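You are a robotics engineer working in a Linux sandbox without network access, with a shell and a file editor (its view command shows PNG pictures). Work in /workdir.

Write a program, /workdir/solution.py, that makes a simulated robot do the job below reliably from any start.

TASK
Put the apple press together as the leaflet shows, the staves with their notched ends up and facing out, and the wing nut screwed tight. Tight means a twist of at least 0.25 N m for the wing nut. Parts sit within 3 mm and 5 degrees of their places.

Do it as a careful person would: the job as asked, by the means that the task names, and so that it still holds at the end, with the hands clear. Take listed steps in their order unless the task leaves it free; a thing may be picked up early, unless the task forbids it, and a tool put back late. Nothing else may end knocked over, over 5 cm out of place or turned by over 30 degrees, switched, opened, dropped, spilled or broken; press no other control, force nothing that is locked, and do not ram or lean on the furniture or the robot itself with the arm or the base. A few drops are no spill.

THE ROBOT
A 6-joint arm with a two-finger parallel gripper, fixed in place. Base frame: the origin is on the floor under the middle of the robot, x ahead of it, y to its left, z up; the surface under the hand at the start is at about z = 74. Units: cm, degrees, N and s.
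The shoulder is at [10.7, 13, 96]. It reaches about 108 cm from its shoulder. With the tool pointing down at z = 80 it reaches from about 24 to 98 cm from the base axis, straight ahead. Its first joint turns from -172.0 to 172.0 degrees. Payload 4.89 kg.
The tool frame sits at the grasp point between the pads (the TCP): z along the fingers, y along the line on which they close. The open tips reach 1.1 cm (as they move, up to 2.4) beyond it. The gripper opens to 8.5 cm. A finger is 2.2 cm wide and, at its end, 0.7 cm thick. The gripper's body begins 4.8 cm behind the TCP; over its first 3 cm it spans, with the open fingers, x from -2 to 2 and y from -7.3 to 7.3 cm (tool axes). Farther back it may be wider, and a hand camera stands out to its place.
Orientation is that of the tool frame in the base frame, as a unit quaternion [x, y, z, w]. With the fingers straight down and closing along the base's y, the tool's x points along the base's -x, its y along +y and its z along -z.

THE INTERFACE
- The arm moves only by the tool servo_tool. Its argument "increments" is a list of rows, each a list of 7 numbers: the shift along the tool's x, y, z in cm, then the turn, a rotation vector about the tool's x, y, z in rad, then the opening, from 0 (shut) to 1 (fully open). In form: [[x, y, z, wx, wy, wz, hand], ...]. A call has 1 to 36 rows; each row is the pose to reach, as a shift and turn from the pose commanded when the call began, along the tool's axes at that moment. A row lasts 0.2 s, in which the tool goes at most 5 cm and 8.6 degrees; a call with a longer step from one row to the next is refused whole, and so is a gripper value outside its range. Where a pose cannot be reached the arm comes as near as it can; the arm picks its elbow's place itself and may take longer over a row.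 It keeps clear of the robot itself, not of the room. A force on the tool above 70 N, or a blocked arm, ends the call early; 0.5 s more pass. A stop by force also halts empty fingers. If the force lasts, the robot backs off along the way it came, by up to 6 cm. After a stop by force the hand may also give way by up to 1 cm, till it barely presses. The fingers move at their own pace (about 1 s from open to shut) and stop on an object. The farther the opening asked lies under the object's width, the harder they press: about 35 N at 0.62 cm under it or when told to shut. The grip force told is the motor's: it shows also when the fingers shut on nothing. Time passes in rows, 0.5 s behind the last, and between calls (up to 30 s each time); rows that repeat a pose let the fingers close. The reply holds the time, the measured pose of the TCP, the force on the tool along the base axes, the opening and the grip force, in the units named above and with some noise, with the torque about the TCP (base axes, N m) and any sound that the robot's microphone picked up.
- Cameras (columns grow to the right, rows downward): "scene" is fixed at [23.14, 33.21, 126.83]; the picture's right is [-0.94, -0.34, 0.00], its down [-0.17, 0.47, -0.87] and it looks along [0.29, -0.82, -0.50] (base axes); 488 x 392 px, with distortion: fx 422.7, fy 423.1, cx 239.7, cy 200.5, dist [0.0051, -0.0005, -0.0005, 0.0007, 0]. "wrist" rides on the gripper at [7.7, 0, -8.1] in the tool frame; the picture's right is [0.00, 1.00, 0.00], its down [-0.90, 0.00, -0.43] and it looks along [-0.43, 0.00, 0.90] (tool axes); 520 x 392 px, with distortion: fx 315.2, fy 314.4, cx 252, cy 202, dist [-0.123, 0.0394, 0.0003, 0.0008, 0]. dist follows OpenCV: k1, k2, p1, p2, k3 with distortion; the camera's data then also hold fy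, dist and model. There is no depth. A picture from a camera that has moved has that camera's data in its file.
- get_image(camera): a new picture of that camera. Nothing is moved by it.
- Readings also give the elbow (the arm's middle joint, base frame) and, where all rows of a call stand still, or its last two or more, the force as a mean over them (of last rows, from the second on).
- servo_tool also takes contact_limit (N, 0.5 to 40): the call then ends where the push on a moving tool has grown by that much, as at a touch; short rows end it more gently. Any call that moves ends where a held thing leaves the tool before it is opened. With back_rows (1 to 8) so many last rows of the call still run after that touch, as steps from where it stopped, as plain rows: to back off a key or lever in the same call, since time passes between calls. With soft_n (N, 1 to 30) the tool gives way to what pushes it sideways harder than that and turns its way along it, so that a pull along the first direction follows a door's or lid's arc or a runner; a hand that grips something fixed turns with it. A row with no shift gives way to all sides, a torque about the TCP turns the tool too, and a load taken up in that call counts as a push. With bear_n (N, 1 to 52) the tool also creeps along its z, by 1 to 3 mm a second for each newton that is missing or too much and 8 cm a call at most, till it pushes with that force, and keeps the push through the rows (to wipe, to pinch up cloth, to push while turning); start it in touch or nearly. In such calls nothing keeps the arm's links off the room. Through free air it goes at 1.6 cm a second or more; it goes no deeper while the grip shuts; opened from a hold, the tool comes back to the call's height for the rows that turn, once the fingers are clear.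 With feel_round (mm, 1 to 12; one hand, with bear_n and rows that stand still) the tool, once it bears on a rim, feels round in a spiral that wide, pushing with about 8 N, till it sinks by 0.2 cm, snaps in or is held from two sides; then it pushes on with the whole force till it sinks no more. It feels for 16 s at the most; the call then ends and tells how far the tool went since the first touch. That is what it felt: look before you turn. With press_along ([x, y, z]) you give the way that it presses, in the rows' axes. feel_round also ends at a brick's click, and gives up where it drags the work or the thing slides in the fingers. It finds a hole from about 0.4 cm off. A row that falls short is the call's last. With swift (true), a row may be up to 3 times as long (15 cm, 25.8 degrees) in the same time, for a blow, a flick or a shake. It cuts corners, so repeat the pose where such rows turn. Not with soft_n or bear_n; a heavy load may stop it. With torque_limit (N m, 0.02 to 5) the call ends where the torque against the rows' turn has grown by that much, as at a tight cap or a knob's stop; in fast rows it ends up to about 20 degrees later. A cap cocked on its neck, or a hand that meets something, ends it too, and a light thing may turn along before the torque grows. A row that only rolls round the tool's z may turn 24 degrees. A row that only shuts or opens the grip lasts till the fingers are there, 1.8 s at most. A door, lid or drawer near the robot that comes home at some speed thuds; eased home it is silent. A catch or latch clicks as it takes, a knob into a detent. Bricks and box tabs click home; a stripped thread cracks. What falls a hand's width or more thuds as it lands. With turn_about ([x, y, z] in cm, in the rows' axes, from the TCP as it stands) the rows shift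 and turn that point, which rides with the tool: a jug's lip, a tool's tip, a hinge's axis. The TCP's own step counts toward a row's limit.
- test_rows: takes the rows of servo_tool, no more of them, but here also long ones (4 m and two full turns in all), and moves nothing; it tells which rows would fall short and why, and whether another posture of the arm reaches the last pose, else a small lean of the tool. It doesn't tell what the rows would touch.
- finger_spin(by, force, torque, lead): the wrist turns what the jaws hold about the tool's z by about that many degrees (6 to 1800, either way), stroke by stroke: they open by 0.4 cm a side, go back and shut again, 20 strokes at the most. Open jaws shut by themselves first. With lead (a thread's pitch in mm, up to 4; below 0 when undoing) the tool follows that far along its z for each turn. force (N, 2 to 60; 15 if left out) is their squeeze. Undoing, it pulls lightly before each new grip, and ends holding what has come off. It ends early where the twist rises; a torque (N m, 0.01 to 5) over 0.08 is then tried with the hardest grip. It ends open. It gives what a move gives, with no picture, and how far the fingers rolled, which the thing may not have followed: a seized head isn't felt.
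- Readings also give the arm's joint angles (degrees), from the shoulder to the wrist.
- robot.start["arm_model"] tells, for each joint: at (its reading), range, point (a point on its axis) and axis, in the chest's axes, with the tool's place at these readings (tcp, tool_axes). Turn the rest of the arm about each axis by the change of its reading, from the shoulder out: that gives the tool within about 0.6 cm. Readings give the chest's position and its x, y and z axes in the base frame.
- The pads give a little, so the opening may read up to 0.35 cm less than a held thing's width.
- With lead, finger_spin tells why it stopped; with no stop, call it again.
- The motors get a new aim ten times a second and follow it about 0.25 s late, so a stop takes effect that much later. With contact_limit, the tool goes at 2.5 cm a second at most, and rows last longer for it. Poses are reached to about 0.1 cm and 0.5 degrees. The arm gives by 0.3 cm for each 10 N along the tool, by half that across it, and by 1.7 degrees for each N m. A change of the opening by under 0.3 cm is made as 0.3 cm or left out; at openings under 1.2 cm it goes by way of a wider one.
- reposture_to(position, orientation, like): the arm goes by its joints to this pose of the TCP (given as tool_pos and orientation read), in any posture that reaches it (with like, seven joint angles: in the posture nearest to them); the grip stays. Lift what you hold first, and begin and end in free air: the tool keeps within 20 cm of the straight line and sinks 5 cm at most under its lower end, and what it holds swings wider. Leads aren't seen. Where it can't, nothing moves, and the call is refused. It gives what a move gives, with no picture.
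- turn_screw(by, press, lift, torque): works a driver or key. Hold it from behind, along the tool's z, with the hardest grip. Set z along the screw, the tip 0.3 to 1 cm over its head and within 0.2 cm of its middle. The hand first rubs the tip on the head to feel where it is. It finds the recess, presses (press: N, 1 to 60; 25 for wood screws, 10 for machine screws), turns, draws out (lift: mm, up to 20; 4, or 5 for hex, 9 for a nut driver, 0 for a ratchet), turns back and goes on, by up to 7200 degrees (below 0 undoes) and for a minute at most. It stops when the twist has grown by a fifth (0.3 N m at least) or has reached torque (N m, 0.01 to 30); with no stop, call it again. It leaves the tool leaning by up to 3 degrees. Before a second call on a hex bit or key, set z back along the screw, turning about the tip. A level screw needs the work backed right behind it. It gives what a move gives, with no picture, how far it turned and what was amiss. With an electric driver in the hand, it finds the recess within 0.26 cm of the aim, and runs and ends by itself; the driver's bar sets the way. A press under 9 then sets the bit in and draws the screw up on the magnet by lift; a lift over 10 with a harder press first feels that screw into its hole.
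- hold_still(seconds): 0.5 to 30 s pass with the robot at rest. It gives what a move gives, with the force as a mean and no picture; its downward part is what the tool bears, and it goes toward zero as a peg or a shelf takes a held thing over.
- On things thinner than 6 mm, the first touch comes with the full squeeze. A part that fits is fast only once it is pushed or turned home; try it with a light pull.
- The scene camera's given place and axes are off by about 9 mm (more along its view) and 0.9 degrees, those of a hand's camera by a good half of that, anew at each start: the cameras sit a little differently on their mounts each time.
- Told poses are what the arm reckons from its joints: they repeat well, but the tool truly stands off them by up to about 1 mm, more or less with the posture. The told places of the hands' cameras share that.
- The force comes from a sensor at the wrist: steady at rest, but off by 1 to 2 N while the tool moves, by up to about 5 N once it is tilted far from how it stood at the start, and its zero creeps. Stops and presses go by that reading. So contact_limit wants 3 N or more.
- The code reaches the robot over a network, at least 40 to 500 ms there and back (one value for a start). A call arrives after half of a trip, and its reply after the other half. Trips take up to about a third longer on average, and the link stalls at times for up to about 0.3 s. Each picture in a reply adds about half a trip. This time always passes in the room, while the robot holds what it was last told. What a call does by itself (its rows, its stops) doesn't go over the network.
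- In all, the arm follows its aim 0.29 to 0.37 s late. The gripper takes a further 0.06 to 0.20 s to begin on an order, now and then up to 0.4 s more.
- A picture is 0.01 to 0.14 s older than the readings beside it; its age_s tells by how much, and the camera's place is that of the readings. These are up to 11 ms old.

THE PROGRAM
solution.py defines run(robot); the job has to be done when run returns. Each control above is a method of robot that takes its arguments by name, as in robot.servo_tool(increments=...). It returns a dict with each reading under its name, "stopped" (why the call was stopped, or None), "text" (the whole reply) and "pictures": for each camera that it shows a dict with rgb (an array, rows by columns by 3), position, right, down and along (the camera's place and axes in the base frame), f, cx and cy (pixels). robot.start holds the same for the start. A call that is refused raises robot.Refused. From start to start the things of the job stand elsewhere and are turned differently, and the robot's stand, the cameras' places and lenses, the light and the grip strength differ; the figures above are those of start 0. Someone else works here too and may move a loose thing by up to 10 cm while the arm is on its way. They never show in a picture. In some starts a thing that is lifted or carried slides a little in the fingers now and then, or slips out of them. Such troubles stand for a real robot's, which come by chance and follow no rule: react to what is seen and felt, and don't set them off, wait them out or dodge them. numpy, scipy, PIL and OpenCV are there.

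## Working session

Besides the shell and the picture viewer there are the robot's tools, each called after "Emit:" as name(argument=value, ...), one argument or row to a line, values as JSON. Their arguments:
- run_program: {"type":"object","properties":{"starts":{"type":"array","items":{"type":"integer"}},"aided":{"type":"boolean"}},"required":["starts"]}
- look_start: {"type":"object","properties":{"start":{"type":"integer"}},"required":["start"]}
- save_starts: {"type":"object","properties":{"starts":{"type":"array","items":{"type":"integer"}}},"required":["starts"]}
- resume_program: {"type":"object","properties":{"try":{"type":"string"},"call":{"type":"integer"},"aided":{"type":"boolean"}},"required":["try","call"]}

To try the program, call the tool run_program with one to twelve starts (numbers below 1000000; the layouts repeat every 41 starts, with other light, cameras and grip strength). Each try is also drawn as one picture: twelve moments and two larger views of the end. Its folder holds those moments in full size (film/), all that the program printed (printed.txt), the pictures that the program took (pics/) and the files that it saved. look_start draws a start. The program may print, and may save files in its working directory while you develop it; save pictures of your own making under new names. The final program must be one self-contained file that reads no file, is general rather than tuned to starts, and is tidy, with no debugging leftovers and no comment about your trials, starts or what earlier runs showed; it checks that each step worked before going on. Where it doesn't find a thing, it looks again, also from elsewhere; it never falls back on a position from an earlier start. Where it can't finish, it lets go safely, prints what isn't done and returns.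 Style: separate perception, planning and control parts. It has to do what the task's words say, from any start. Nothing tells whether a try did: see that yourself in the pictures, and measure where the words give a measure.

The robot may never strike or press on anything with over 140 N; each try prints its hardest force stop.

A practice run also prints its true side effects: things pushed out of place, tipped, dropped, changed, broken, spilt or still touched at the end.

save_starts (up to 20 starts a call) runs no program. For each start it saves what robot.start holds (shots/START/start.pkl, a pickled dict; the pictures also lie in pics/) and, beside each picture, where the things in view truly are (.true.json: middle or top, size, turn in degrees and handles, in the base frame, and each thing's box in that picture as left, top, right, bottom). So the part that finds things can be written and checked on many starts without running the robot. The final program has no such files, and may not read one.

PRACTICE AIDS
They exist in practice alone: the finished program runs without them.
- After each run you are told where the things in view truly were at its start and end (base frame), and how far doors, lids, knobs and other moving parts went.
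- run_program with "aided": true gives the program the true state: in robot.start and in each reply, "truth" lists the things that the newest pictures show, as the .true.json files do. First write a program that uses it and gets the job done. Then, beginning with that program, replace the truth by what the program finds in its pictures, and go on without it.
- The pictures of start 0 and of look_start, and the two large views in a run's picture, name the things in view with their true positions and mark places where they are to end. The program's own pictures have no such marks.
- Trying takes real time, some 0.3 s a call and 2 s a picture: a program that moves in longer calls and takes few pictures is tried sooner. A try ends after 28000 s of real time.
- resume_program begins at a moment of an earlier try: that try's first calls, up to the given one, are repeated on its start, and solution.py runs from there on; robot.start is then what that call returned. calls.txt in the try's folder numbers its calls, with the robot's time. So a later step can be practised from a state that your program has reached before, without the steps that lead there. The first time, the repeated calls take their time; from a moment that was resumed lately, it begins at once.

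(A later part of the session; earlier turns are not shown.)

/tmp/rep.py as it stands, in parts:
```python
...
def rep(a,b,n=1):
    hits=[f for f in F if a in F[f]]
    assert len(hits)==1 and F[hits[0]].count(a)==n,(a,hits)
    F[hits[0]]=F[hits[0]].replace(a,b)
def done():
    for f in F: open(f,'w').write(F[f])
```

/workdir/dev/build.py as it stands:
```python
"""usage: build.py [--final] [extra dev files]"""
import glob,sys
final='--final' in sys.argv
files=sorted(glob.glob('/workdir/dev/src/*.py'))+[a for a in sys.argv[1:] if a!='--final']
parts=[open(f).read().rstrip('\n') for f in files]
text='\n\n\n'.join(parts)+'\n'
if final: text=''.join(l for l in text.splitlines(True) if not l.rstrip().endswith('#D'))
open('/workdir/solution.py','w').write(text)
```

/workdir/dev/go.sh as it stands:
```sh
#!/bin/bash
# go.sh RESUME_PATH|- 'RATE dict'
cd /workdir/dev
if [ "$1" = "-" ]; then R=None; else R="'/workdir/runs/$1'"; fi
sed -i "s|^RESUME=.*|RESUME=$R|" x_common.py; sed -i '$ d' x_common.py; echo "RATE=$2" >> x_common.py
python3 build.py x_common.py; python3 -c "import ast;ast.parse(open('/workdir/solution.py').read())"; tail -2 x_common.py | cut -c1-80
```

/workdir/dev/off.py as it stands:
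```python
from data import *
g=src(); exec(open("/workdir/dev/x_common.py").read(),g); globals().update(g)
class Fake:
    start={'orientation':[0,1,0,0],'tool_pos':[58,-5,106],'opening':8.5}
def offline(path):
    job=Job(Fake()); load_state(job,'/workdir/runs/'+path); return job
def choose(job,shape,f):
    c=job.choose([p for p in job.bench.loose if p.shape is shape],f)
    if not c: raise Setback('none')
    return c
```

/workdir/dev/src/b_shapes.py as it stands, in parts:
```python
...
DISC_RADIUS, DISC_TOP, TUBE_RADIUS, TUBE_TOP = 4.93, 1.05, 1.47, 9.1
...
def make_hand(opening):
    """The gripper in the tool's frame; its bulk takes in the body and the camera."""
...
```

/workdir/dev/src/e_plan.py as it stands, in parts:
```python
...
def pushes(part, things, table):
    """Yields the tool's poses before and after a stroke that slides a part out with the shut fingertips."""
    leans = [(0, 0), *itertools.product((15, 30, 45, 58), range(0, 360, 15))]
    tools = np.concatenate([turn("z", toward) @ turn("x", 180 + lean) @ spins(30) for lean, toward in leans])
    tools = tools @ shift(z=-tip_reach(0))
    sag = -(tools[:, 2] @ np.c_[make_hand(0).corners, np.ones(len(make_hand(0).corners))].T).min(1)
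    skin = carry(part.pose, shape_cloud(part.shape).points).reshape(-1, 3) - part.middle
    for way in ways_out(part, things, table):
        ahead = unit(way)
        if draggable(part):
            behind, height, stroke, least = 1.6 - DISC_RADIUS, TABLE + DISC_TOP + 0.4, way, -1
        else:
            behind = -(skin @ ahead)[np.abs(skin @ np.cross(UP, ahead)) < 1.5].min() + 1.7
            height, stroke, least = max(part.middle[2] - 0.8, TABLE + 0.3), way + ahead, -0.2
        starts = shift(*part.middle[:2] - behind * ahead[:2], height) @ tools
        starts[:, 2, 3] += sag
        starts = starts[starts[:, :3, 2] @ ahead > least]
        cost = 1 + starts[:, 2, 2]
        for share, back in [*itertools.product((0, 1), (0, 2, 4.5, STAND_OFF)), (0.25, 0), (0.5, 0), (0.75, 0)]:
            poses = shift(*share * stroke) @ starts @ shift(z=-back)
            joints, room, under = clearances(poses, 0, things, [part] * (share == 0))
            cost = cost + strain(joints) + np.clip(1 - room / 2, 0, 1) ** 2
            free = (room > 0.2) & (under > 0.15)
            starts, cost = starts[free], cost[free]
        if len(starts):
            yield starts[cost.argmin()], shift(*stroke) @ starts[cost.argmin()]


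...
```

```bash
cd /workdir; sed -n 330,640p dev/src/g_job*; cat dev/t71.py
```

```text
            if abs(arm.opening - move.grasp.width) > 0.5:
                arm.set_jaws(jaws)
                raise Setback(f"the fingers did not close squarely on the {part.shape.name}", part.middle)
        except Setback:
            self.shunned.append(planned)
            arm.glide(clear)
            raise
        self.bench.loose.remove(part)
        self.move, arm.load = move, Load(part.shape, from_twist(slack) @ inverse(move.hold), arm.opening)
        sabotage(self, "lift")  #D
        if part.shape is NUT:  # squeezed hard by its sloping wings, a nut that slips may shoot off like a pip
            arm.set_jaws(arm.opening - 0.45)
        arm.glide(raised(arm.aim, SKIM), 1.0)

    def bring(self, move, doubt):
        """Carries the load to just above its target, looking at both; returns the tool's pose for the target."""
        arm, bench, load = self.arm, self.bench, self.arm.load
        height = self.height_over(load.shape, move)
        if not bench.travel(raised(move.target, height) @ inverse(load.pose)):
            self.shunned.append(move.target @ move.hold)
            raise Setback(f"found no way to carry the {load.shape.name}")
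        sabotage(self, "over")  #D
        picture = arm.picture()
        keep("held", load.shape, [picture], bench.things(), load.pose)  #D
        if move.final and load.shape is STAVE and load.turn_round(picture, bench.things()):
            self.move = move._replace(hold=inverse(load.pose))
            raise Setback("the stave was taken the wrong way round")
        taken, share = load.pose, load.follow(picture, bench.things(), doubt)
        if gap(taken, load.pose)[1] > 3:
            tools = move.target @ inverse(load.pose) @ BACKS
            if np.min(clearances(tools, jaws_round(move.grasp, False), bench.obstacles())[1:]) < 0.1:
                self.move = move._replace(hold=inverse(load.pose))
                raise Setback(f"the {load.shape.name} has swung in the fingers")
        if not move.final:
            return move.target @ inverse(load.pose)
        if share < 0.2:
            raise Setback(f"the {load.shape.name} is not in the fingers as it was taken")
        change = bench.sight_base(picture)
        if height > move.entry + 2:
            arm.glide(raised(move.target, move.entry + 1.5) @ inverse(load.pose))
            change = bench.sight_base(arm.picture())
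        return change @ move.target @ inverse(load.pose)

    def lower(self, goal, entry, pushes=4):
        """Lowers the load by touch toward a goal, a little harder after each stop; returns how far short it ends."""
        arm, stops = self.arm, 0
        if arm.jaws:
            arm.set_jaws(0)
        arm.line_up(raised(goal, entry + 0.6), arm.load.pose[:3, 3])
        short, unloaded = entry + 0.6, arm.reading["contact_force"][2]
        while stops < pushes and short > -1.2:
            if short > entry - 0.5 > 0.3:
                stopped = arm.feel_toward(raised(arm.aim, entry - 0.8 - short), 0.2, 4 + 3 * stops)
            elif short > 1.2:
                stopped = arm.feel_toward(raised(arm.aim, 0.6 - short), 0.5, 7 + 2 * stops)
            else:
                stopped = arm.feel_toward(raised(arm.aim, -1.5 - short), 0.2, 5 + 2 * stops)
            if stopped and "blocked" in arm.reading["stopped"]:
                self.shunned.append(goal)
                raise Setback(f"the arm met something in lowering the {arm.load.shape.name}")
            short, stops = arm.pose[2, 3] - goal[2, 3], stops + stopped
            say(arm, "down %s" % loc(goal @ arm.load.pose, arm.pose @ arm.load.pose))  #D
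            if stopped and short < 0.3 or arm.reading["contact_force"][2] > unloaded + 12:
                break
        return short

    def seat(self, move):
        """Lowers the load into its place; where it lands on a rim, looks again and feels round for the way in."""
        arm, name = self.arm, self.arm.load.shape.name
        for k, offset in enumerate(PROBES):
            if not offset.any():
                goal = self.bring(move, float(k == 0))
            short = self.lower(shift(*move.target[:3, :3] @ offset) @ goal, move.entry, 2 if offset.any() else 4)
            log("   seat %d short %.2f" % (k, short), "err", (inverse(flat(0, 0, heading_of(goal), 0))[:3, :3] @ off(goal @ arm.load.pose, arm.pose @ arm.load.pose)[:3])[:2])  #D
            if -1.0 < short < min(0.55 * move.entry, 0.8):
                return
            arm.glide(raised(arm.pose, move.entry + 0.8 - short), 1.0)
        self.shunned.append(move.target @ move.hold)
        raise Setback(f"the {name} would not go into its place", self.bench.base.middle)

    def release(self, move):
        """Lets go of the load and draws the hand back; returns the part."""
        arm = self.arm
        part, arm.load = Thing(arm.load.shape, move.target), None
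        (self.bench.mounted if move.final else self.bench.loose).append(part)
        arm.set_jaws(jaws_round(move.grasp, False))
        arm.glide(arm.aim @ shift(z=-STAND_OFF))
        return part

    def put_down(self, move):
        """Sets the load down on the table."""
        self.lower(self.bring(move, 1), move.entry)
        part = self.release(move)
        if lean_of(part.pose) > 1:
            self.bench.loose.remove(part)
            self.bench.review(part.middle)

    def put_on(self, move):
        """Puts the load on the press, and looks whether it stays there."""
        arm, bench = self.arm, self.bench
        self.seat(move)
        part = self.release(move)
        picture = arm.picture()
        overlay("%04d_left" % picture.time, picture, [part], others=bench.things(part))  #D
        if belied(part, [picture], bench.things(part), 0.2):
            bench.mounted.remove(part)
            bench.review(part.middle)
            if part.shape in bench.missing():
                bench.mounted.append(part)

    def square_up(self):
        """Turns the hoop and the block back to their places, if they have swung about the spindle."""
        arm, bench = self.arm, self.bench
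        for _ in range(4):
            ways = [(part, *way) for part in bench.astray()[0] for way in self.planner(part.shape).swing_back(part)]
            if not ways:
                return
            part, grasp, path = ways[0]
            if bench.travel(path[0] @ shift(z=-STAND_OFF), jaws_round(grasp, True)):
                if not arm.feel_toward(path[0], 0.5, 6):
                    arm.set_jaws(0)
                    say(arm, "NOTE swing %s" % part.shape.name)  #D
                    arm.follow(path[1:], contact_limit=10)
                    say(arm, "swung")  #D
                    part.pose = arm.pose @ inverse(path[0]) @ part.pose
                    arm.set_jaws(jaws_round(grasp, False))
                arm.glide(arm.aim @ shift(z=-STAND_OFF))

    def screw_on(self, move):
        """Sets the nut on the spindle and turns it, stroke by stroke, until it is tight."""
        arm, bench = self.arm, self.bench
        targets = move.target @ spins(10)
        roll = joints_for(targets @ inverse(arm.load.pose))[:, 5]
        self.seat(move._replace(target=targets[np.nan_to_num(np.abs(roll + 155), nan=360).argmin()]))
        turned, stroke, tight = 0, 250, False
        for _ in range(30):
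            start = arm.pose
            stopped = arm.roll(stroke, bear_n=4, soft_n=2, torque_limit=0.2)
            turned += wrap(heading_of(start) - heading_of(arm.pose) - stroke / 2) + stroke / 2
            say(arm, "turn %.0f %s %s" % (turned, off(start, arm.pose)[:3], arm.reading["wrist_torque"]))  #D
            if arm.load:
                top = arm.pose[2, 3] + PITCH * turned / 360
                self.try_thread(turned if stopped else 0)
            if stopped and (tight := self.tighten()):
                break
            depth, stroke = min(0.15 + PITCH * turned / 360, THREAD_START - NUT_SEAT), 180
            self.regrip((start[:2, 3] + arm.pose[:2, 3]) / 2, top - depth)
        arm.set_jaws(NUT_SPAN + 1.4)
        arm.glide(raised(arm.aim, STAND_OFF))
        if not tight:
            raise Setback("the wing nut does not get tight", bench.base.middle)
        log("   tight after", turned)  #D
        if abs(0.15 + PITCH * turned / 360 - (THREAD_START - NUT_SEAT)) > 0.3:
            self.doubts.append("The wing nut got tight at another height than that of its seat.")
        bench.mounted.append(Thing(NUT, flat(*bench.base.pose[:2, 3], heading_of(arm.pose) + 90, TABLE + NUT_SEAT)))

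    def try_thread(self, bound_after):
        """Pulls lightly at the nut, which is no load any more if the thread holds it.

        A nut that bound after so many degrees of its first stroke sits cocked, and is first turned back.
        """
        arm = self.arm
        if bound_after:
            arm.roll(-bound_after - 20, soft_n=2)
        seated = arm.pose
        if not arm.feel_toward(raised(seated, 0.9), 0.1, 8):
            raise Setback("the wing nut did not take the thread")
        say(arm, "pull %s" % off(seated, arm.pose))  #D
        arm.load = None
        arm.glide(seated)

    def regrip(self, centre, height):
        """Lets go of the nut and takes it again half a turn back, if the wrist has room for that."""
        arm = self.arm
        upright = flat(*centre, heading_of(arm.pose), height) @ turn("x", 180)
        back = 180 if arm.reading["joint angles"][-1] > 15 else 0
        arm.set_jaws(NUT_SPAN + 1.4)
        arm.fly([upright @ turn("z", -angle) for angle in range(0, back + 1, 20)])
        arm.set_jaws(0)

    def tighten(self):
        """Turns on in small steps; returns whether the twist has become enough."""
        for _ in range(10):
            self.arm.roll(3)
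            log("   twist", self.arm.reading["wrist_torque"])  #D
            self.twist = self.arm.reading["wrist_torque"][2]
            if self.twist > TIGHT:
                return True
        return False

    def empty_hand(self):
        """Sets a load that could not be mounted down on a free spot, if there is a way to one."""
        load = self.arm.load
        for move in self.planner(load.shape).set_aside(self.move):
            if self.bench.travel(raised(move.target, self.height_over(load.shape, move)) @ inverse(load.pose)):
                return self.put_down(move)
        self.bench.review(self.put_straight_down())

    def put_straight_down(self):
        """Sets the load on whatever is under it; returns where that is."""
        arm = self.arm
        arm.feel_toward(raised(arm.aim, TABLE - arm.aim[2, 3]), 0.5, 6)
        part = self.release(self.move._replace(target=arm.pose @ arm.load.pose, final=False))
        self.bench.loose.remove(part)
        return part.middle

    def advance(self, shape, foresight):
        """Makes the next move toward mounting a part of a shape."""
        if self.arm.load:
            self.empty_hand()
        parts = [part for part in self.bench.loose if part.shape is shape]
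        if not parts:
            raise Lost(f"the {shape.name} is nowhere to be seen", self.bench.base.middle)
        if shape is STRAINER and lean_of(parts[0].pose) > 160 and self.scoop(parts[0]):
            return
        choice = self.choose(parts, foresight)
        if not choice:
            self.nudge(parts)
            return
        if shape is NUT and choice[1].final:
            self.square_up()
        self.take(*choice)
        if not self.move.final:
            self.put_down(self.move)
        elif shape is NUT:
            self.screw_on(self.move)
        else:
            self.put_on(self.move)

    def mount(self, shape):
        """Gets one more part of a shape onto the press; returns whether it is there."""
        bench, count, where, searches = self.bench, len(self.bench.mounted), None, 0
        self.shunned = []
        for attempt in range(TRIES):
            try:
                if where is not None:
                    point, where = where, None
                    bench.review(point)
                    bench.search(point, [shape])
                if len(bench.mounted) == count:
                    self.advance(shape, attempt < 3)
            except Setback as setback:
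                print(f"Setback: {setback}")
                where, searches = setback.where, searches + isinstance(setback, Lost)
                say(self.arm, "at %s" % self.arm.pose[:3, 3])  #D
            if len(bench.mounted) > count or searches == SEARCHES:
                break
        return len(bench.mounted) > count

    def assemble(self):
        """Does the steps in their order, as far as they can be done."""
        bench = self.bench
        if bench.base:  #D
            bench.survey = lambda middle: True  #D
        if not bench.survey(bearing(aim_of(self.robot.start["pictures"]["scene"]))):
            raise Setback("the base of the press was not found")
        while len(bench.mounted) < len(STEPS):
            shape = STEPS[len(bench.mounted)]
            save_state(self)  #D
            if len(bench.mounted) >= RATE.get("until", 99):  #D
                return  #D
            if not self.mount(shape):
                raise Setback(f"the {shape.name} could not be mounted")

    def finish(self):
        """Leaves the hand empty and clear of the press, and looks at the result."""
        bench = self.bench
        for let_go in (self.empty_hand, self.put_straight_down):
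            try:
                if self.arm.load:
                    let_go()
            except Setback as setback:
                print(f"Setback: {setback}")
        if bench.mounted:
            self.doubts += [f"The {part.shape.name} is not seen in its place." for part in sum(bench.astray(), [])]

    def report(self):
        left = ", ".join(shape.name for shape in STEPS[len(self.bench.mounted):])
        lines = self.doubts + ([f"Not mounted: {left}."] if left else [])
        return "\n".join(lines) or f"The press is put together; its wing nut is tight at {self.twist:.2f} N m."


def run(robot):
    robot = Counted(robot)  #D
    job = Job(robot)
    resume(job)  #D
    for stage in (job.assemble, job.finish):
        try:
            stage()
        except Exception as error:  # whatever ends the work, the hand is still to be emptied and drawn back
            print(f"Stopped: {error}")
            __import__("traceback").print_exc(file=__import__("sys").stdout)  #D
    print(job.report())
from off import *
job=offline('077_start67/state_463.pkl'); b=job.bench
f=[p for p in b.loose if p.shape is FOLLOWER][0]
u=unit([81.69,-72.38,0])
for d in (0,1,2,3,4,5):
    f.pose=shift(*d*u)@flat(87.69,-72.38); t=time.time()
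    p=next(pushes(f,b.obstacles(f),b.table),None)
    print(d,None if p is None else (p[0][:3,3],(p[1]-p[0])[:3,3],p[0][:3,2],joints_for(p[0][None]),room_between(Thing(make_hand(0),p[0]),f)),'%.1fs'%(time.time()-t))
```

```bash
cd /workdir; cat dev/src/b_shapes.py; cd dev; python3 t71.py
```

```text
# =============================================================================
# Shapes of the things and of the hand
# =============================================================================
# Each part's origin is the middle of its underside.  A stave's notch faces its +x.

RIM_RADIUS, RIM_TOP, PAN_RADIUS, PAN_BOTTOM = 9.48, 4.38, 9.15, 2.27
SPOUT_END, SPOUT_HALF, SPOUT_BOTTOM, SPOUT_TOP = 11.73, 1.08, 2.6, 4.1
FOOT_OUT, FOOT_HALF = 7.2, 1.2
RING_TOP, RING_INNER, RING_OUTER = 4.6, 5.0, 7.255
POCKET_INNER, POCKET_OUTER, POCKET_HALF, BULGE = 5.33, 6.8, 1.94, 0.27
FLOOR, SPINDLE_RADIUS, SPINDLE_TOP = 3.0, 0.6, 19.9
STAVE_HALF, STAVE_INNER, STAVE_OUTER, STAVE_NOTCH, STAVE_TIP = 1.88, 5.37, 6.77, 6.42, 6.09
STAVE_SHOULDER, STAVE_BEVEL, STAVE_HEIGHT = 8.6, 10.5, 11.0
STAVE_MIDDLE = (STAVE_INNER + STAVE_OUTER) / 2
STAVE_HEAD = (STAVE_INNER + STAVE_NOTCH) / 2 - STAVE_MIDDLE
SIEVE_RADIUS, SIEVE_TOP, SIEVE_INNER, SIEVE_OUTER, SIEVE_HOLE = 4.6, 0.38, 2.19, 3.78, 0.263
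SIEVE_HOLES = np.r_[circle(SIEVE_INNER, SIEVE_TOP / 2, 8), circle(SIEVE_OUTER, SIEVE_TOP / 2, 16)]
HUB_RADIUS, HUB_TOP, BORE = 1.2, 2.3, 0.665
HOOP_INNER, HOOP_OUTER, HOOP_HEIGHT, LUG_END, LUG_HALF = 6.52, 6.81, 1.72, 9.55, 0.66
DISC_RADIUS, DISC_TOP, TUBE_RADIUS, TUBE_TOP = 4.93, 1.05, 1.47, 9.1
BLOCK_LONG, BLOCK_WIDE, BLOCK_TOP = 4.37, 2.08, 2.34
COLLAR_RADIUS, COLLAR_TOP, COLLAR_BEVEL, COLLAR_MOUTH = 1.9, 1.2, 0.1, 0.8
NUT_RADIUS, NUT_TOP, WING_HALF, NUT_SPAN = 1.18, 2.0, 0.33, 5.56
THREAD_START, PITCH = 19.4, 0.175
WING = [(1.1, 0.36), (2.19, 0.85), (2.78, 2.06), (2.65, 3.12), (2.31, 3.38), (1.73, 3.31), (1.1, 2.05)]
HOLDER_LONG, HOLDER_WIDE, HOLDER_PLATE = 10.6, 4.52, 0.5
RAIL_LONG, RAIL_INNER, RAIL_OUTER, RAIL_TOP = 10.54, 1.2, 4.22, 2.5
LEAFLET_HALF, LEAFLET_RIDGE, LEAFLET_TOP, LEAFLET_DEPTH = 21.07, 15.1, 27.3, 18.4


def arc_section(inner, outer, half, z):
    """A section with a flat inner side and a rounded outer side."""
    y = np.linspace(-half, half, 7)
    x = outer - BULGE * (y / half) ** 2
    return np.c_[np.r_[inner, x, inner], np.r_[-half, y, half], np.full(9, z)]


def octagon(apothem, z):
    return carry(turn("z", 22.5), circle(apothem / np.cos(np.pi / 8), z, 8))


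def make_base():
    """The spout points along +x, in line with the first pocket."""
    pan = Solid(np.r_[circle(PAN_RADIUS, PAN_BOTTOM, 72), circle(RIM_RADIUS, RIM_TOP, 72)])
    spout = box((PAN_RADIUS - 0.2, SPOUT_END), (-SPOUT_HALF, SPOUT_HALF), (SPOUT_BOTTOM, SPOUT_TOP))
    spindle = Drum(SPINDLE_RADIUS, FLOOR, SPINDLE_TOP)
    pocket = arc_section(POCKET_INNER, POCKET_OUTER, POCKET_HALF, RING_TOP)
    patches = [dark_patch(carry(turn("z", 45 * k), pocket)) for k in range(8)]
    patches.append(dark_patch(octagon(RING_OUTER, RING_TOP), dark_inside=False))
    foot = box((FOOT_OUT - FOOT_HALF, FOOT_OUT + FOOT_HALF), (-FOOT_HALF, FOOT_HALF), (0, FLOOR))
    bulk = [Drum(RIM_RADIUS, PAN_BOTTOM, RING_TOP, RING_INNER), Drum(POCKET_INNER, 0, FLOOR), spout, spindle]
    bulk += [Solid(carry(turn("z", angle), foot.corners)) for angle in range(45, 360, 90)]

    def hides(eye, points, grow=0.0):
        """The pan is open: it hides only what lies under it or beyond it."""
        beyond = (pan.distance(points) > 0.3) & pan.crossed(eye, points, grow)
        return beyond | spindle.crossed(eye, points, grow + 0.15)

    shape = Shape("base", "red", [pan, spout, spindle], patches, outlined=[pan, spout], bulk=bulk)
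    shape.hides = hides
    return shape


def make_stave():
    def section(outer, z, half=STAVE_HALF):
        return arc_section(STAVE_INNER, outer, half, z) - [STAVE_MIDDLE, 0, 0]

    body = Solid(np.r_[section(STAVE_OUTER, 0), section(STAVE_OUTER, STAVE_SHOULDER)])
    head = Solid(np.r_[section(STAVE_NOTCH, STAVE_SHOULDER - 1), section(STAVE_NOTCH, STAVE_BEVEL),
                       section(STAVE_TIP, STAVE_HEIGHT)])
    creases = []
    for side, (outer, z) in itertools.product((1, -1), ((STAVE_OUTER, STAVE_SHOULDER), (STAVE_TIP, STAVE_HEIGHT))):
        creases.append(crease(*section(outer, z)[::side][:2], (0, -side, 0)))
    return Shape("stave", "oak", [body, head], creases)


def make_strainer():
    patches = [dark_patch(circle(SIEVE_HOLE, z, 6, hole), face=face)
               for hole in SIEVE_HOLES for z, face in ((SIEVE_TOP, 1), (0, -1))]
    patches += [dark_patch(circle(BORE, HUB_TOP, 24)), dark_patch(circle(BORE, 0, 24), face=-1)]
    solids = [Drum(SIEVE_RADIUS, 0, SIEVE_TOP), Drum(HUB_RADIUS, 0, HUB_TOP)]
    return Shape("strainer", "steel", solids, patches, outlined=[])


def make_hoop():
    count = 40
    outer, inner = circle(HOOP_OUTER, 0, count), circle(HOOP_INNER, 0, count)
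    solids = []
    for k in range(count):
        foot = np.array([outer[k - 1], outer[k], inner[k - 1], inner[k]])
        solids.append(Solid(np.r_[foot, foot + HOOP_HEIGHT * UP]))
    lugs = [box((side * (HOOP_INNER + 0.1), side * LUG_END), (-LUG_HALF, LUG_HALF), (0, HOOP_HEIGHT))
            for side in (1, -1)]
    return Shape("hoop", "iron", solids + lugs, bulk=[Drum(HOOP_OUTER, 0, HOOP_HEIGHT, HOOP_INNER)] + lugs)


def make_follower():
    solids = [Drum(DISC_RADIUS, 0, DISC_TOP), Drum(TUBE_RADIUS, 0.5, TUBE_TOP)]
    return Shape("follower", "beech", solids, [dark_patch(circle(BORE, TUBE_TOP, 24))])


def make_block():
    solid = box((-BLOCK_LONG, BLOCK_LONG), (-BLOCK_WIDE, BLOCK_WIDE), (0, BLOCK_TOP))
    return Shape("block", "walnut", [solid])


def make_collar():
    wall = Drum(COLLAR_RADIUS, COLLAR_BEVEL, COLLAR_TOP - COLLAR_BEVEL)
    faces = Drum(COLLAR_RADIUS - COLLAR_BEVEL, 0, COLLAR_TOP)
    rings = [(circle(radius, z, 24), way) for radius in (COLLAR_MOUTH, COLLAR_RADIUS - COLLAR_BEVEL)
             for z, way in ((0, -UP), (COLLAR_TOP, UP))]
    creases = [crease(ring[k - 1], ring[k], way) for ring, way in rings for k in range(24)]
    solid = Solid(np.r_[wall.corners, faces.corners])
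    return Shape("collar", "brass", [solid], creases, bulk=[Drum(COLLAR_RADIUS, 0, COLLAR_TOP)])


def make_nut():
    wings = [Solid([(side * x, y, z) for x, z in WING for y in (-WING_HALF, WING_HALF)]) for side in (1, -1)]
    return Shape("wing nut", "red", [Drum(NUT_RADIUS - 0.02, 0, NUT_TOP)] + wings)


def make_holder():
    plate = box((-HOLDER_LONG, HOLDER_LONG), (-HOLDER_WIDE, HOLDER_WIDE), (0, HOLDER_PLATE))
    rails = [box((-RAIL_LONG, RAIL_LONG), (side * RAIL_INNER, side * RAIL_OUTER), (0, RAIL_TOP)) for side in (1, -1)]
    return Shape("stave holder", "pine", [plate] + rails)


def make_leaflet():
    """The origin is the middle of the lower edge; the sheet leans back toward +x."""
    section = [(0, 0), (LEAFLET_RIDGE, LEAFLET_TOP), (LEAFLET_DEPTH, 0)]
    return Shape("leaflet", "paper", [Solid([(x, y, z) for x, z in section for y in (-LEAFLET_HALF, LEAFLET_HALF)])])


BASE, STAVE, STRAINER, HOOP = make_base(), make_stave(), make_strainer(), make_hoop()
FOLLOWER, BLOCK, COLLAR, NUT = make_follower(), make_block(), make_collar(), make_nut()
LEAFLET, HOLDER = make_leaflet(), make_holder()
FOLLOWER_ON_SIDE = turn("y", 90 + np.degrees(np.arctan2(DISC_RADIUS - TUBE_RADIUS, TUBE_TOP - DISC_TOP)))

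WIDEST = 8.5
PAD_GAP, PAD_HALF, PAD_TIP, PAD_RUBBER, PAD_BACK = 4.228, 1.09, 1.055, 0.14, -2.67
CAMERA_MOUNT = shift(7.675, 0, -8.04) @ turn("y", -25.46) @ turn("z", 90)


def tip_reach(opening):
    """How far the fingertips stand beyond the grasp point."""
    return 5.72 * np.sqrt(1 - ((opening / 2 - 0.57) / 5.72) ** 2) - 3.31


@functools.lru_cache(None)
def make_hand(opening):
    """The gripper in the tool's frame; its bulk takes in the body and the camera."""
    h, tip = opening / 2, tip_reach(opening)
    knuckle = np.radians(46.0 * (1 - opening / WIDEST))
    elbow = (3.06 + 3.17 * np.cos(knuckle - 0.12), -8.3 + 3.17 * np.sin(knuckle - 0.12))

    def link(side, a, b, half_x, thick):
        ring = circle(thick, count=8)[:, :2]
        return Solid([(x, side * y, z) for y, z in np.r_[ring + a, ring + b] for x in (-half_x, half_x)])

    pads = [box((-1.1, 1.1), (side * h, side * (h + 0.72)), (tip - 3.75, tip)) for side in (1, -1)]
    rest = []
    for side in (1, -1):
        rest += [box((-0.8, 0.8), (side * (h + 0.7), side * (h + 1.4)), (tip - 4.5, tip - 0.8)),
                 link(side, (h + 0.75, tip - 4.45), (h + 2.55, tip - 5.1), 1.35, 0.62),
                 link(side, (h + 2.55, tip - 5.1), elbow, 1.2, 0.7),
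                 link(side, (3.06, -8.3), elbow, 1.2, 0.7),
                 link(side, (1.32, -7.7), (h + 0.75, tip - 4.45), 1.95, 0.6)]
    rest.append(box((-2, 2), (-4.3, 4.3), (-9.6, -6.5)))
    behind = [Drum(3.9, -15, -9.5), box((-5.4, -3), (-1.5, 1.5), (-12.8, -8.2)), box((3, 8), (-1.3, 1.3), (-13, -10.3)),
              Solid(carry(shift(8.2, 0, -10.3) @ turn("y", -25.5), box(*[(-1.5, 1.5)] * 3).corners))]
    return Shape("hand", "iron", pads + rest, bulk=pads + rest + behind)


def make_pad_marks():
    """Sharp edges on the two open pads: the tip, the far side, and two of the bright flank."""
    edges = []
    for side in (1, -1):
        inner, flank = side * PAD_GAP, side * (PAD_GAP + PAD_RUBBER)
        near, far = PAD_TIP - 3.5, PAD_TIP - 0.7
        edges += [((-0.6, inner, PAD_TIP), (0.6, inner, PAD_TIP), (0, 0, -1), (0, -side, 0)),
                  ((-PAD_HALF, inner, near), (-PAD_HALF, inner, far), (1, 0, 0), (0, -side, 0)),
                  ((PAD_HALF, flank, near), (PAD_HALF, flank, far), (0, -side, 0), (1, 0, 0)),
                  ((PAD_HALF, flank + side * 0.1, PAD_BACK), (PAD_HALF, flank + side * 0.55, PAD_BACK),
                   (0, 0, -1), (1, 0, 0))]
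    marks = (*np.array(edges, float).swapaxes(0, 1), np.full(len(edges), SHADE))
    return Shape("pads", "iron", [box((-1, 1), (-1, 1), (-30, -29))], [marks], outlined=[])


PAD_MARKS = make_pad_marks()
0 (array([ 83.38, -69.5 ,  78.61]), array([-7.07,  7.07,  0.  ]), array([ 0.82, -0.22, -0.53]), array([[-57.05,  86.5 ,  25.7 , 162.11,  55.39, -25.55]]), np.float64(1.0174508170271561)) 2.4s
1 (array([ 84.13, -70.17,  78.61]), array([-7.07,  7.07,  0.  ]), array([ 0.82, -0.22, -0.53]), array([[-56.87,  89.94,  18.29, 158.23,  55.52, -25.41]]), np.float64(1.0174508170271561)) 2.0s
2 (array([ 84.55, -71.03,  78.61]), array([-8.66,  5.  ,  0.  ]), array([ 0.73, -0.42, -0.53]), array([[-53.96,  88.87,  21.51, 166.02,  69.86, -13.25]]), np.float64(1.277088809343481)) 1.6s
3 (array([ 85.3 , -71.69,  78.61]), array([-8.66,  5.  ,  0.  ]), array([ 0.73, -0.42, -0.53]), array([[-53.81,  93.42,  11.79, 160.88,  69.98, -13.16]]), np.float64(1.277088809343481)) 1.2s
4 None 0.9s
5 None 0.7s
```

```bash
cd /workdir; sed -n 288,390p dev/src/e_plan*; cat dev/src/a_geometry.py
```

```text
        found[live] = worst[live]
        failures = sum((np.linalg.norm((tools - other)[:, :3, 3], axis=1) < 2.5)
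                       & ((tools * other)[:, :3, :3].sum((1, 2)) > 2.85) for other in shunned)
        costs[chosen] = np.where(taking & (failures > 1), np.inf, found + 4 * failures).reshape(len(chosen), -1)
    return costs + np.array([grasp.cost / 2 for grasp in handling.grasps])[:, None]


def straight(start, goal, spacing=2.0):
    distance, angle = gap(start, goal)
    count = int(np.ceil(max(distance / spacing, angle / (1.9 * spacing), 1e-9)))
    return np.array([between(start, goal, (k + 1) / count) for k in range(count)])


def sweep(start, goal):
    """The tool's poses while the joints go evenly from one posture to another."""
    a, b = joints_for(np.array([start, goal]))
    if np.abs(a - b).max() < 1e-6:
        return goal[None]
    poses = arm_at(np.linspace(a, b, 400))[0]
    moved = np.linalg.norm(np.diff(poses[:, :3, 3], axis=0), axis=1)
    turned = np.degrees(np.linalg.norm(np.diff(poses[:, :3, :3], axis=0), axis=(1, 2)) / np.sqrt(2))
    way = np.cumsum(np.maximum(moved / 1.7, turned / 3.2))
    picked = np.searchsorted(way, np.linspace(0, way[-1], int(way[-1]) + 2)[1:-1])
    return np.concatenate([poses[picked + 1], goal[None]])


def aloft(pose, height):
    """The pose raised to a height, and drawn in or out as far as it takes to be in easy reach."""
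    if pose[2, 3] >= height:
        return pose
    out = unit((pose[:3, 3] - SHOULDER) * [1, 1, 0])
    pulls = np.array([0, -1, 1, -2, 2, -4, 4, -6, 6, -9, 9, -12, 12, -16, -20])
    poses = np.array([shift(*(pull * out + (height - pose[2, 3]) * UP)) @ pose for pull in pulls])
    joints = joints_for(poses)
    cost = np.nan_to_num(np.abs(pulls) + 3 * strain(joints), nan=np.inf)
    return poses[cost.argmin()] if np.isfinite(cost.min()) else None


def eased(pose):
    """For a pose just out of the joints' ranges, one a little above it that is within them, if there is one."""
    joints = np.clip(joints_for(pose[None], 30), JOINT_LOW + 4, JOINT_HIGH - 4)
    turned_back = pose if np.isnan(joints).any() else frame(arm_at(joints)[0][0, :3, :3], pose[:3, 3])
    found = [aloft(start, pose[2, 3] + 1.5) for start in (pose, turned_back)]
    return min((other for other in found if other is not None), key=lambda other: gap(pose, other)[0], default=pose)


def loaded_clearances(poses, opening, things, held):
    """For each pose of the tool: its joints, and the rooms that robot and load have to the things and the table."""
    joints, *rooms = clearances(poses, opening, things)
    if held:
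        rooms.append(shape_cloud(held.shape).distance(poses @ held.pose, [TABLE_TOP, *things]))
    return joints, np.array(rooms)


def passable(path, opening, things, held, margin):
    """Whether robot and load keep the margin along a path; straight above its ends less will do."""
    path = path[np.isfinite(joints_for(path[:3])[:, 0]).argmax():]  # it may begin just beyond the reach reckoned with
    joints, rooms = loaded_clearances(path, opening, things, held)
    if np.isnan(joints).any() or np.abs(np.diff(joints, axis=0)).max() > 30:
        return False
    steps = np.diff(path, axis=0)
    lengths = np.linalg.norm(steps[:, :2, 3], axis=1) + 3 * np.linalg.norm(steps[:, :3, :3], axis=(1, 2))
    way = np.r_[0, np.cumsum(lengths)]
    for room in rooms:
        ends = np.minimum(min(room[0], 1) - 0.3 + 0.2 * way, min(room[-1], 1) - 0.3 + 0.2 * (way[-1] - way))
        if (room < np.minimum(margin, ends)).any():
            return False
    return True


def routes(start, goal, opening, things, held=None):
    """Yields free paths between two poses: the low and direct ones first."""
    def vias():
        for height in (0, *((83, 87) if held else ()), 92, 97, 102, 107, 112, 118):
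            yield aloft(start, height), aloft(goal, height)
        for rise, height in itertools.product((5, 10), (102, 110, 118)):
            ends = [raised(pose, np.clip(height - pose[2, 3], 0, rise)) for pose in (start, goal)]
            yield ends[0], aloft(start, height), aloft(goal, height), ends[1]
        joints = joints_for(np.array([start, goal]))
        for height, lift, bend in itertools.product((0, 100, 108, 116), (-5, -25), (85, 105)):
            tucked = [arm_at(np.array([[q[0], lift, bend, lift + bend + 10, 90, q[5]]]))[0][0] for q in joints]
            yield aloft(start, height), *tucked, aloft(goal, height)

    for margin in (3.0, 1.5):
        for via in vias():
            if any(pose is None for pose in via) or np.isnan(joints_for(np.array(via))).any():
                continue
            legs = [straight(start, via[0]), *map(sweep, via, via[1:]), straight(via[-1], goal)]
            if passable(np.concatenate([start[None], *legs]), opening, things, held, margin):
                yield np.concatenate([leg[(len(leg) - 1) % 2::2] for leg in legs])


def view_of(point, distance, heading, dip):
    """The tool's pose at which the camera looks at a point, toward a heading and so far below level."""
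    return shift(*point) @ turn("z", heading + 90) @ turn("x", 90 + dip) @ shift(z=-distance) @ inverse(CAMERA_MOUNT)


def bearing(points):
    return np.degrees(np.arctan2(points[..., 1] - SHOULDER[1], points[..., 0] - SHOULDER[0]))


def survey_views(middle):
    """Views from high above anything on the table, on arcs about the robot either side of a bearing."""
"""Puts the apple press together as its leaflet shows.

The parts go on in the leaflet's order: strainer, eight staves, hoop, follower,
pressing block, collar, wing nut.  The file has five parts: geometry and the
shapes of things, perception, planning, control, and the job itself.
Lengths are in cm; poses are 4 x 4 matrices in the robot's base frame.
"""
import functools
import itertools
from collections import namedtuple

import cv2
import numpy as np
from scipy import ndimage
from scipy.spatial import ConvexHull
from scipy.spatial.transform import Rotation

# =============================================================================
# Geometry
# =============================================================================

TABLE = 74.0
UP = np.array([0.0, 0.0, 1.0])


def unit(v):
    v = np.asarray(v, float)
    return v / np.linalg.norm(v, axis=-1, keepdims=True)


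def frame(rotation=np.eye(3), origin=(0, 0, 0)):
    pose = np.eye(4)
    pose[:3, :3], pose[:3, 3] = rotation, origin
    return pose


def shift(x=0.0, y=0.0, z=0.0):
    return frame(origin=(x, y, z))


def turn(axis, degrees):
    return frame(Rotation.from_euler(axis, degrees, degrees=True).as_matrix())


def flat(x, y, heading=0.0, z=TABLE):
    """The pose of something that stands upright."""
    return shift(x, y, z) @ turn("z", heading)


def inverse(pose):
    return np.linalg.inv(pose)


def carry(pose, points):
    return np.asarray(points, float) @ pose[:3, :3].T + pose[:3, 3]


def from_twist(twist):
    """A pose from a shift and a rotation vector."""
    return frame(Rotation.from_rotvec(twist[3:]).as_matrix(), twist[:3])


def to_twist(pose):
    return np.r_[pose[:3, 3], Rotation.from_matrix(pose[:3, :3]).as_rotvec()]


def between(a, b, share):
    return a @ from_twist(to_twist(inverse(a) @ b) * share)


def gap(a, b):
    """Distance and angle in degrees between two poses."""
    twist = to_twist(inverse(a) @ b)
    return np.linalg.norm(twist[:3]), np.degrees(np.linalg.norm(twist[3:]))


def raised(pose, height):
    return shift(z=height) @ pose


def heading_of(pose):
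    return np.degrees(np.arctan2(pose[1, 0], pose[0, 0]))


def lean_of(pose):
    return np.degrees(np.arccos(np.clip(pose[2, 2], -1, 1)))


def wrap(degrees, period=360.0):
    return (degrees + period / 2) % period - period / 2


def circle(radius, z=0.0, count=48, centre=(0, 0)):
    a = np.arange(count) * 2 * np.pi / count
    return np.c_[centre[0] + radius * np.cos(a), centre[1] + radius * np.sin(a), np.full(count, z)]


def grid(*axes):
    return np.stack(np.meshgrid(*axes, indexing="ij"), -1)


def spread(starts, ends, spacing):
    """Points along line segments, and the index of the segment of each."""
    counts = np.maximum(1, np.round(np.linalg.norm(ends - starts, axis=1) / spacing)).astype(int)
    index = np.repeat(np.arange(len(starts)), counts)
    share = (np.arange(len(index)) - np.repeat(np.cumsum(counts) - counts, counts) + 0.5) / counts[index]
    return starts[index] + (ends - starts)[index] * share[:, None], index


class Solid:
    """A convex body, given by its corners."""

    def __init__(self, points):
        points = np.asarray(points, float)
        hull = ConvexHull(points)
        self.corners = points[hull.vertices]
        self.planes = np.unique(hull.equations.round(6), axis=0)
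        face, side = np.nonzero(hull.neighbors > np.arange(len(hull.neighbors))[:, None])
        normals = np.stack([hull.equations[face, :3], hull.equations[hull.neighbors[face, side], :3]], 1)
        real = (normals[:, 0] * normals[:, 1]).sum(1) < 0.9999
        self.normals = normals[real]
        self.starts = points[hull.simplices[face, (side + 1) % 3]][real]
        self.ends = points[hull.simplices[face, (side + 2) % 3]][real]

    def distance(self, points):
        """A lower bound of each point's distance; below zero inside."""
        return (points @ self.planes[:, :3].T + self.planes[:, 3]).max(-1)

    def crossed(self, eye, points, grow=0.0, beyond=False):
        """Whether the sight line to each point (or on past it) meets the body."""
        offset = self.planes[:, :3] @ eye + self.planes[:, 3] - grow
        slope = (points - eye) @ self.planes[:, :3].T
        where = -offset / np.where(np.abs(slope) < 1e-9, 1e-9, slope)
        enter = np.where(slope < 0, where, 0).max(1)
        leave = np.where(slope >= 0, where, np.inf if beyond else 1).min(1, initial=1e9)
        return enter < np.minimum(leave, 1e9 if beyond else 1)

    def skin(self, spacing):
        """Points all over the surface."""
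        points = [self.corners, spread(self.starts, self.ends, 0.7 * spacing)[0]]
        low, high = self.corners.min(0), self.corners.max(0)
        inner = grid(*(np.linspace(a, b, int((b - a) / spacing) + 2) for a, b in zip(low, high))).reshape(-1, 3)
        depth = inner @ self.planes[:, :3].T + self.planes[:, 3]
        near = (depth.max(1) < 1e-6) & (depth.max(1) > -0.7 * spacing)
        return np.concatenate(points + [(inner - depth.max(1)[:, None] * self.planes[depth.argmax(1), :3])[near]])

    def outline(self, eye):
        """The edges of the silhouette, with the outward direction at each."""
        facing = np.einsum("ijk,ik->ij", self.normals, eye - self.starts) > 0
        rim = facing[:, 0] != facing[:, 1]
        return self.starts[rim], self.ends[rim], self.normals[rim].sum(1)


def box(x, y, z):
    return Solid(list(itertools.product(x, y, z)))


class Drum(Solid):
    """An upright cylinder; its bore counts for distances only."""

    def __init__(self, radius, low, high, bore=-np.inf):
        count = 48 if radius > 3 else 24
        super().__init__(np.r_[circle(radius, low, count), circle(radius, high, count)])
        self.sizes = radius, low, high, bore

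    def distance(self, points):
        radius, low, high, bore = self.sizes
        r, z = np.hypot(points[..., 0], points[..., 1]), points[..., 2]
        return np.maximum(np.maximum(r - radius, bore - r), np.maximum(low - z, z - high))


OUTLINE, SHADE, CREASE = range(3)


def dark_patch(loop, dark_inside=True, face=1.0):
    """The edges of a level loop (anticlockwise) where a face meets something darker."""
    loop = np.asarray(loop, float)
    ends = np.roll(loop, -1, 0)
    inward = unit(np.cross(UP, ends - loop))
    return loop, ends, inward if dark_inside else -inward, np.tile(UP * face, (len(loop), 1)), np.full(len(loop), SHADE)


def crease(start, end, face):
    """An edge between two faces, either of which may be the darker."""
    return [start], [end], [np.cross(face, np.subtract(end, start))], [face], [CREASE]


class Shape:
    """A thing's form: convex solids of one colour, and dark patches and creases on their faces.

    Where given, only the solids of outlined show as edges, and those of bulk take up its room.
    """

    def __init__(self, name, colour, solids, patches=(), outlined=None, bulk=None):
        self.name, self.colour, self.solids = name, colour, solids
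        self.outlined = solids if outlined is None else outlined
        self.bulk = bulk or solids
        self.patches = [np.concatenate(column) for column in zip(*patches)]
        self.corners = np.concatenate([solid.corners for solid in self.bulk])
        self.middle = (self.corners.min(0) + self.corners.max(0)) / 2
        self.radius = np.linalg.norm(self.corners - self.middle, axis=1).max()

    def distance(self, points):
        return np.min([solid.distance(points) for solid in self.bulk], 0)

    def hides(self, eye, points, grow=0.0):
        hidden = np.zeros(len(points), bool)
        for solid in self.solids:
            hidden |= solid.crossed(eye, points, grow)
        return hidden

    def edges(self, eye, spacing):
        """Points on the edges seen from eye: place, whole edge, outward way, and kind."""
        found = []
        for solid in self.outlined:
            starts, ends, outward = solid.outline(eye)
            points, index = spread(starts, ends, spacing)
            free = np.ones(len(points), bool)
            for other in self.solids:
                if other is not solid:
                    free &= ~other.crossed(eye, points + 0.06 * unit(outward[index]), beyond=True)
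            index = index[free]
            found.append((points[free], (ends - starts)[index], outward[index], np.full(len(index), OUTLINE)))
        if self.patches:
            starts, ends, dark, face, kind = self.patches
            points, index = spread(starts, ends, spacing)
            free = (unit(eye - points) * face[index]).sum(1) > 0.25
            free &= ~self.hides(eye, points + 0.03 * face[index], -0.01)
            index = index[free]
            found.append((points[free], (ends - starts)[index], dark[index], kind[index]))
        return [np.concatenate(column) for column in zip(*found)]


class Thing:
    """A shape at a pose; one that lies askew keeps the pictures that fix its pose, and its play in a fit."""

    def __init__(self, shape, pose):
        self.shape, self.pose, self.askew, self.play = shape, pose, [], None

    @property
    def middle(self):
        return carry(self.pose, self.shape.middle)
```

```bash
cd /workdir/dev; cat /tmp/rep.py; python3 - <<'E'
exec(open('/tmp/rep.py').read())
rep("""    sag = -(tools[:, 2] @ np.c_[make_hand(0).corners, np.ones(len(make_hand(0).corners))].T).min(1)
""","""    pads = np.concatenate([pad.corners for pad in make_hand(0).solids[:2]])
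    sag = -(tools[:, 2, :3] @ pads.T + tools[:, 2, 3:]).min(1)
""")
rep("TABLE + DISC_TOP + 0.4, way, -1","TABLE + DISC_TOP + 0.3, way, -1")
done()
E
./go.sh 077_start67/state_463.pkl '{}'; python3 t71.py
```

```text
import glob
F={f:open(f).read() for f in glob.glob('/workdir/dev/src/*.py')}
def rep(a,b,n=1):
    hits=[f for f in F if a in F[f]]
    assert len(hits)==1 and F[hits[0]].count(a)==n,(a,hits)
    F[hits[0]]=F[hits[0]].replace(a,b)
def done():
    for f in F: open(f,'w').write(F[f])
    if rng.random()<RATE.get(a.load.shape.name,RATE['*']): FUSE[:]=int(rng.integ
RATE={}
0 (array([ 83.71, -69.59,  77.96]), array([-7.07,  7.07,  0.  ]), array([ 0.68, -0.18, -0.71]), array([[-55.42,  86.34,  17.98, 141.6 ,  62.71, -61.06]]), np.float64(0.29999999999998583)) 2.4s
1 (array([ 84.13, -70.17,  77.73]), array([-7.07,  7.07,  0.  ]), array([ 0.82, -0.22, -0.53]), array([[-56.87,  91.17,  17.03, 158.19,  55.52, -55.41]]), np.float64(0.29999999999999516)) 1.9s
2 (array([ 84.55, -71.03,  77.73]), array([-8.66,  5.  ,  0.  ]), array([ 0.73, -0.42, -0.53]), array([[-53.96,  90.03,  20.39, 166.06,  69.86, -43.25]]), np.float64(0.2999999999999956)) 1.6s
3 (array([ 85.3 , -71.69,  77.73]), array([-8.66,  5.  ,  0.  ]), array([ 0.73, -0.42, -0.53]), array([[-53.81,  95.07,   9.62, 160.36,  69.98, -43.16]]), np.float64(0.2999999999999956)) 1.1s
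4 None 0.9s
5 None 0.7s
```

Emit:
resume_program(
  try="077_start67",
  call=505,
  aided=true,
)

```text
start 67: the program ran to its end; ended at 1377 s after 210 calls; force stops 0; side effects: none; picture: runs/079_start67/film.png
truly, at the start (base frame, cm): press base middle [65.3, -40.0, 84.0], turned -90.0 degrees; oak stave middle [61.8, -7.4, 79.5], turned 66.0 degrees; oak stave middle [53.5, -20.9, 79.5], turned -143.0 degrees; oak stave middle [56.7, -0.8, 79.5], turned 55.0 degrees; oak stave middle [49.8, -43.0, 79.5], turned -112.0 degrees; oak stave middle [46.3, -20.1, 79.5], turned 40.0 degrees; oak stave middle [78.2, 3.2, 79.5], turned 0.0 degrees; oak stave middle [81.7, -32.8, 79.5], turned -169.0 degrees; oak stave middle [83.2, -7.5, 79.5], turned -15.0 degrees; steel strainer middle [70.7, -57.9, 75.2], turned -175.0 degrees; iron hoop middle [52.5, -68.6, 74.9], turned 133.0 degrees; beech follower middle [90.0, -67.0, 78.6], turned 61.0 degrees; pressing block middle [60.0, -19.2, 75.2], turned -102.0 degrees; brass collar middle [47.3, -28.4, 74.6], turned 51.0 degrees; wing nut middle [50.0, -3.1, 75.2], turned -64.0 degrees; stave holder middle [71.0, -13.0, 75.3], turned -90.0 degrees
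truly, at the end (base frame, cm): press base middle [65.3, -40.0, 84.0], turned -90.0 degrees; oak stave middle [70.8, -35.7, 82.5], turned 135.0 degrees; oak stave middle [62.2, -44.3, 82.5], turned -45.0 degrees; oak stave middle [72.6, -40.0, 82.5], turned 91.0 degrees; oak stave middle [66.5, -33.9, 82.5], turned -180.0 degrees; oak stave middle [62.2, -35.7, 82.5], turned -135.0 degrees; oak stave middle [66.5, -46.1, 82.5], turned 0.0 degrees; oak stave middle [70.8, -44.3, 82.5], turned 45.0 degrees; oak stave middle [60.4, -40.0, 82.5], turned -90.0 degrees; iron hoop middle [66.5, -40.0, 86.5], turned -90.0 degrees; beech follower middle [66.4, -40.0, 84.0], turned 105.0 degrees; pressing block middle [66.5, -40.1, 89.8], turned 90.0 degrees; brass collar middle [66.4, -40.1, 91.6], turned -152.0 degrees; wing nut middle [66.5, -40.0, 93.9], turned -175.0 degrees
Setback: the follower is not where it was
The press is put together; its wing nut is tight at 0.47 N m.
```

```bash
cd /workdir; python3 dev/rep2.py 079 | cut -c1-220 | head -40; grep -n -A6 "nudge" runs/079_start67/log.txt | cut -c1-220 | head -40
```

```text
== 079_start67
 [463@971] the follower is not where it was {follow 1.31 z78.5 d0,0,1.0} 0.22
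 NOTE cut off follower
 NOTE nudge follower [ 87.7  -72.39  78.55] [-7.07  7.07  0.  ] [ 0.68 -0.18 -0.71] {follow 1.30 z78.5 d0,0,1.0} 0.17 <follow 1.2/28> <wing n H4.7/30>
 The press is put together; its wing nut is tight at 0.47 N m.
10:NOTE nudge follower [ 87.7  -72.39  78.55] [-7.07  7.07  0.  ] [ 0.68 -0.18 -0.71]
11-   pushed [ 0.01 -0.02 -0.32  0.06  0.06 -0.05] t 1018.2  [1.3, -1.5, 10.3] 0.0 
12-  hunt follower 1.30 [ 80.07 -65.09  78.55] down [ 0. -0.  1.]  0.97 0.99 0.45
13-  found follower off 0.17
14-follower [ 80.07 -65.09  78.55] cost 1.2 True lean 28
15-  confirm 0.93 [ 0.01 -0.06  0.   -0.    0.   -2.43]
16-  confirm 0.90 [ 0.01  0.02  0.   -0.01 -0.   -4.6 ]
```

```bash
cd /workdir/dev; ./go.sh - '{}'
```

```text
    if rng.random()<RATE.get(a.load.shape.name,RATE['*']): FUSE[:]=int(rng.integ
RATE={}
```

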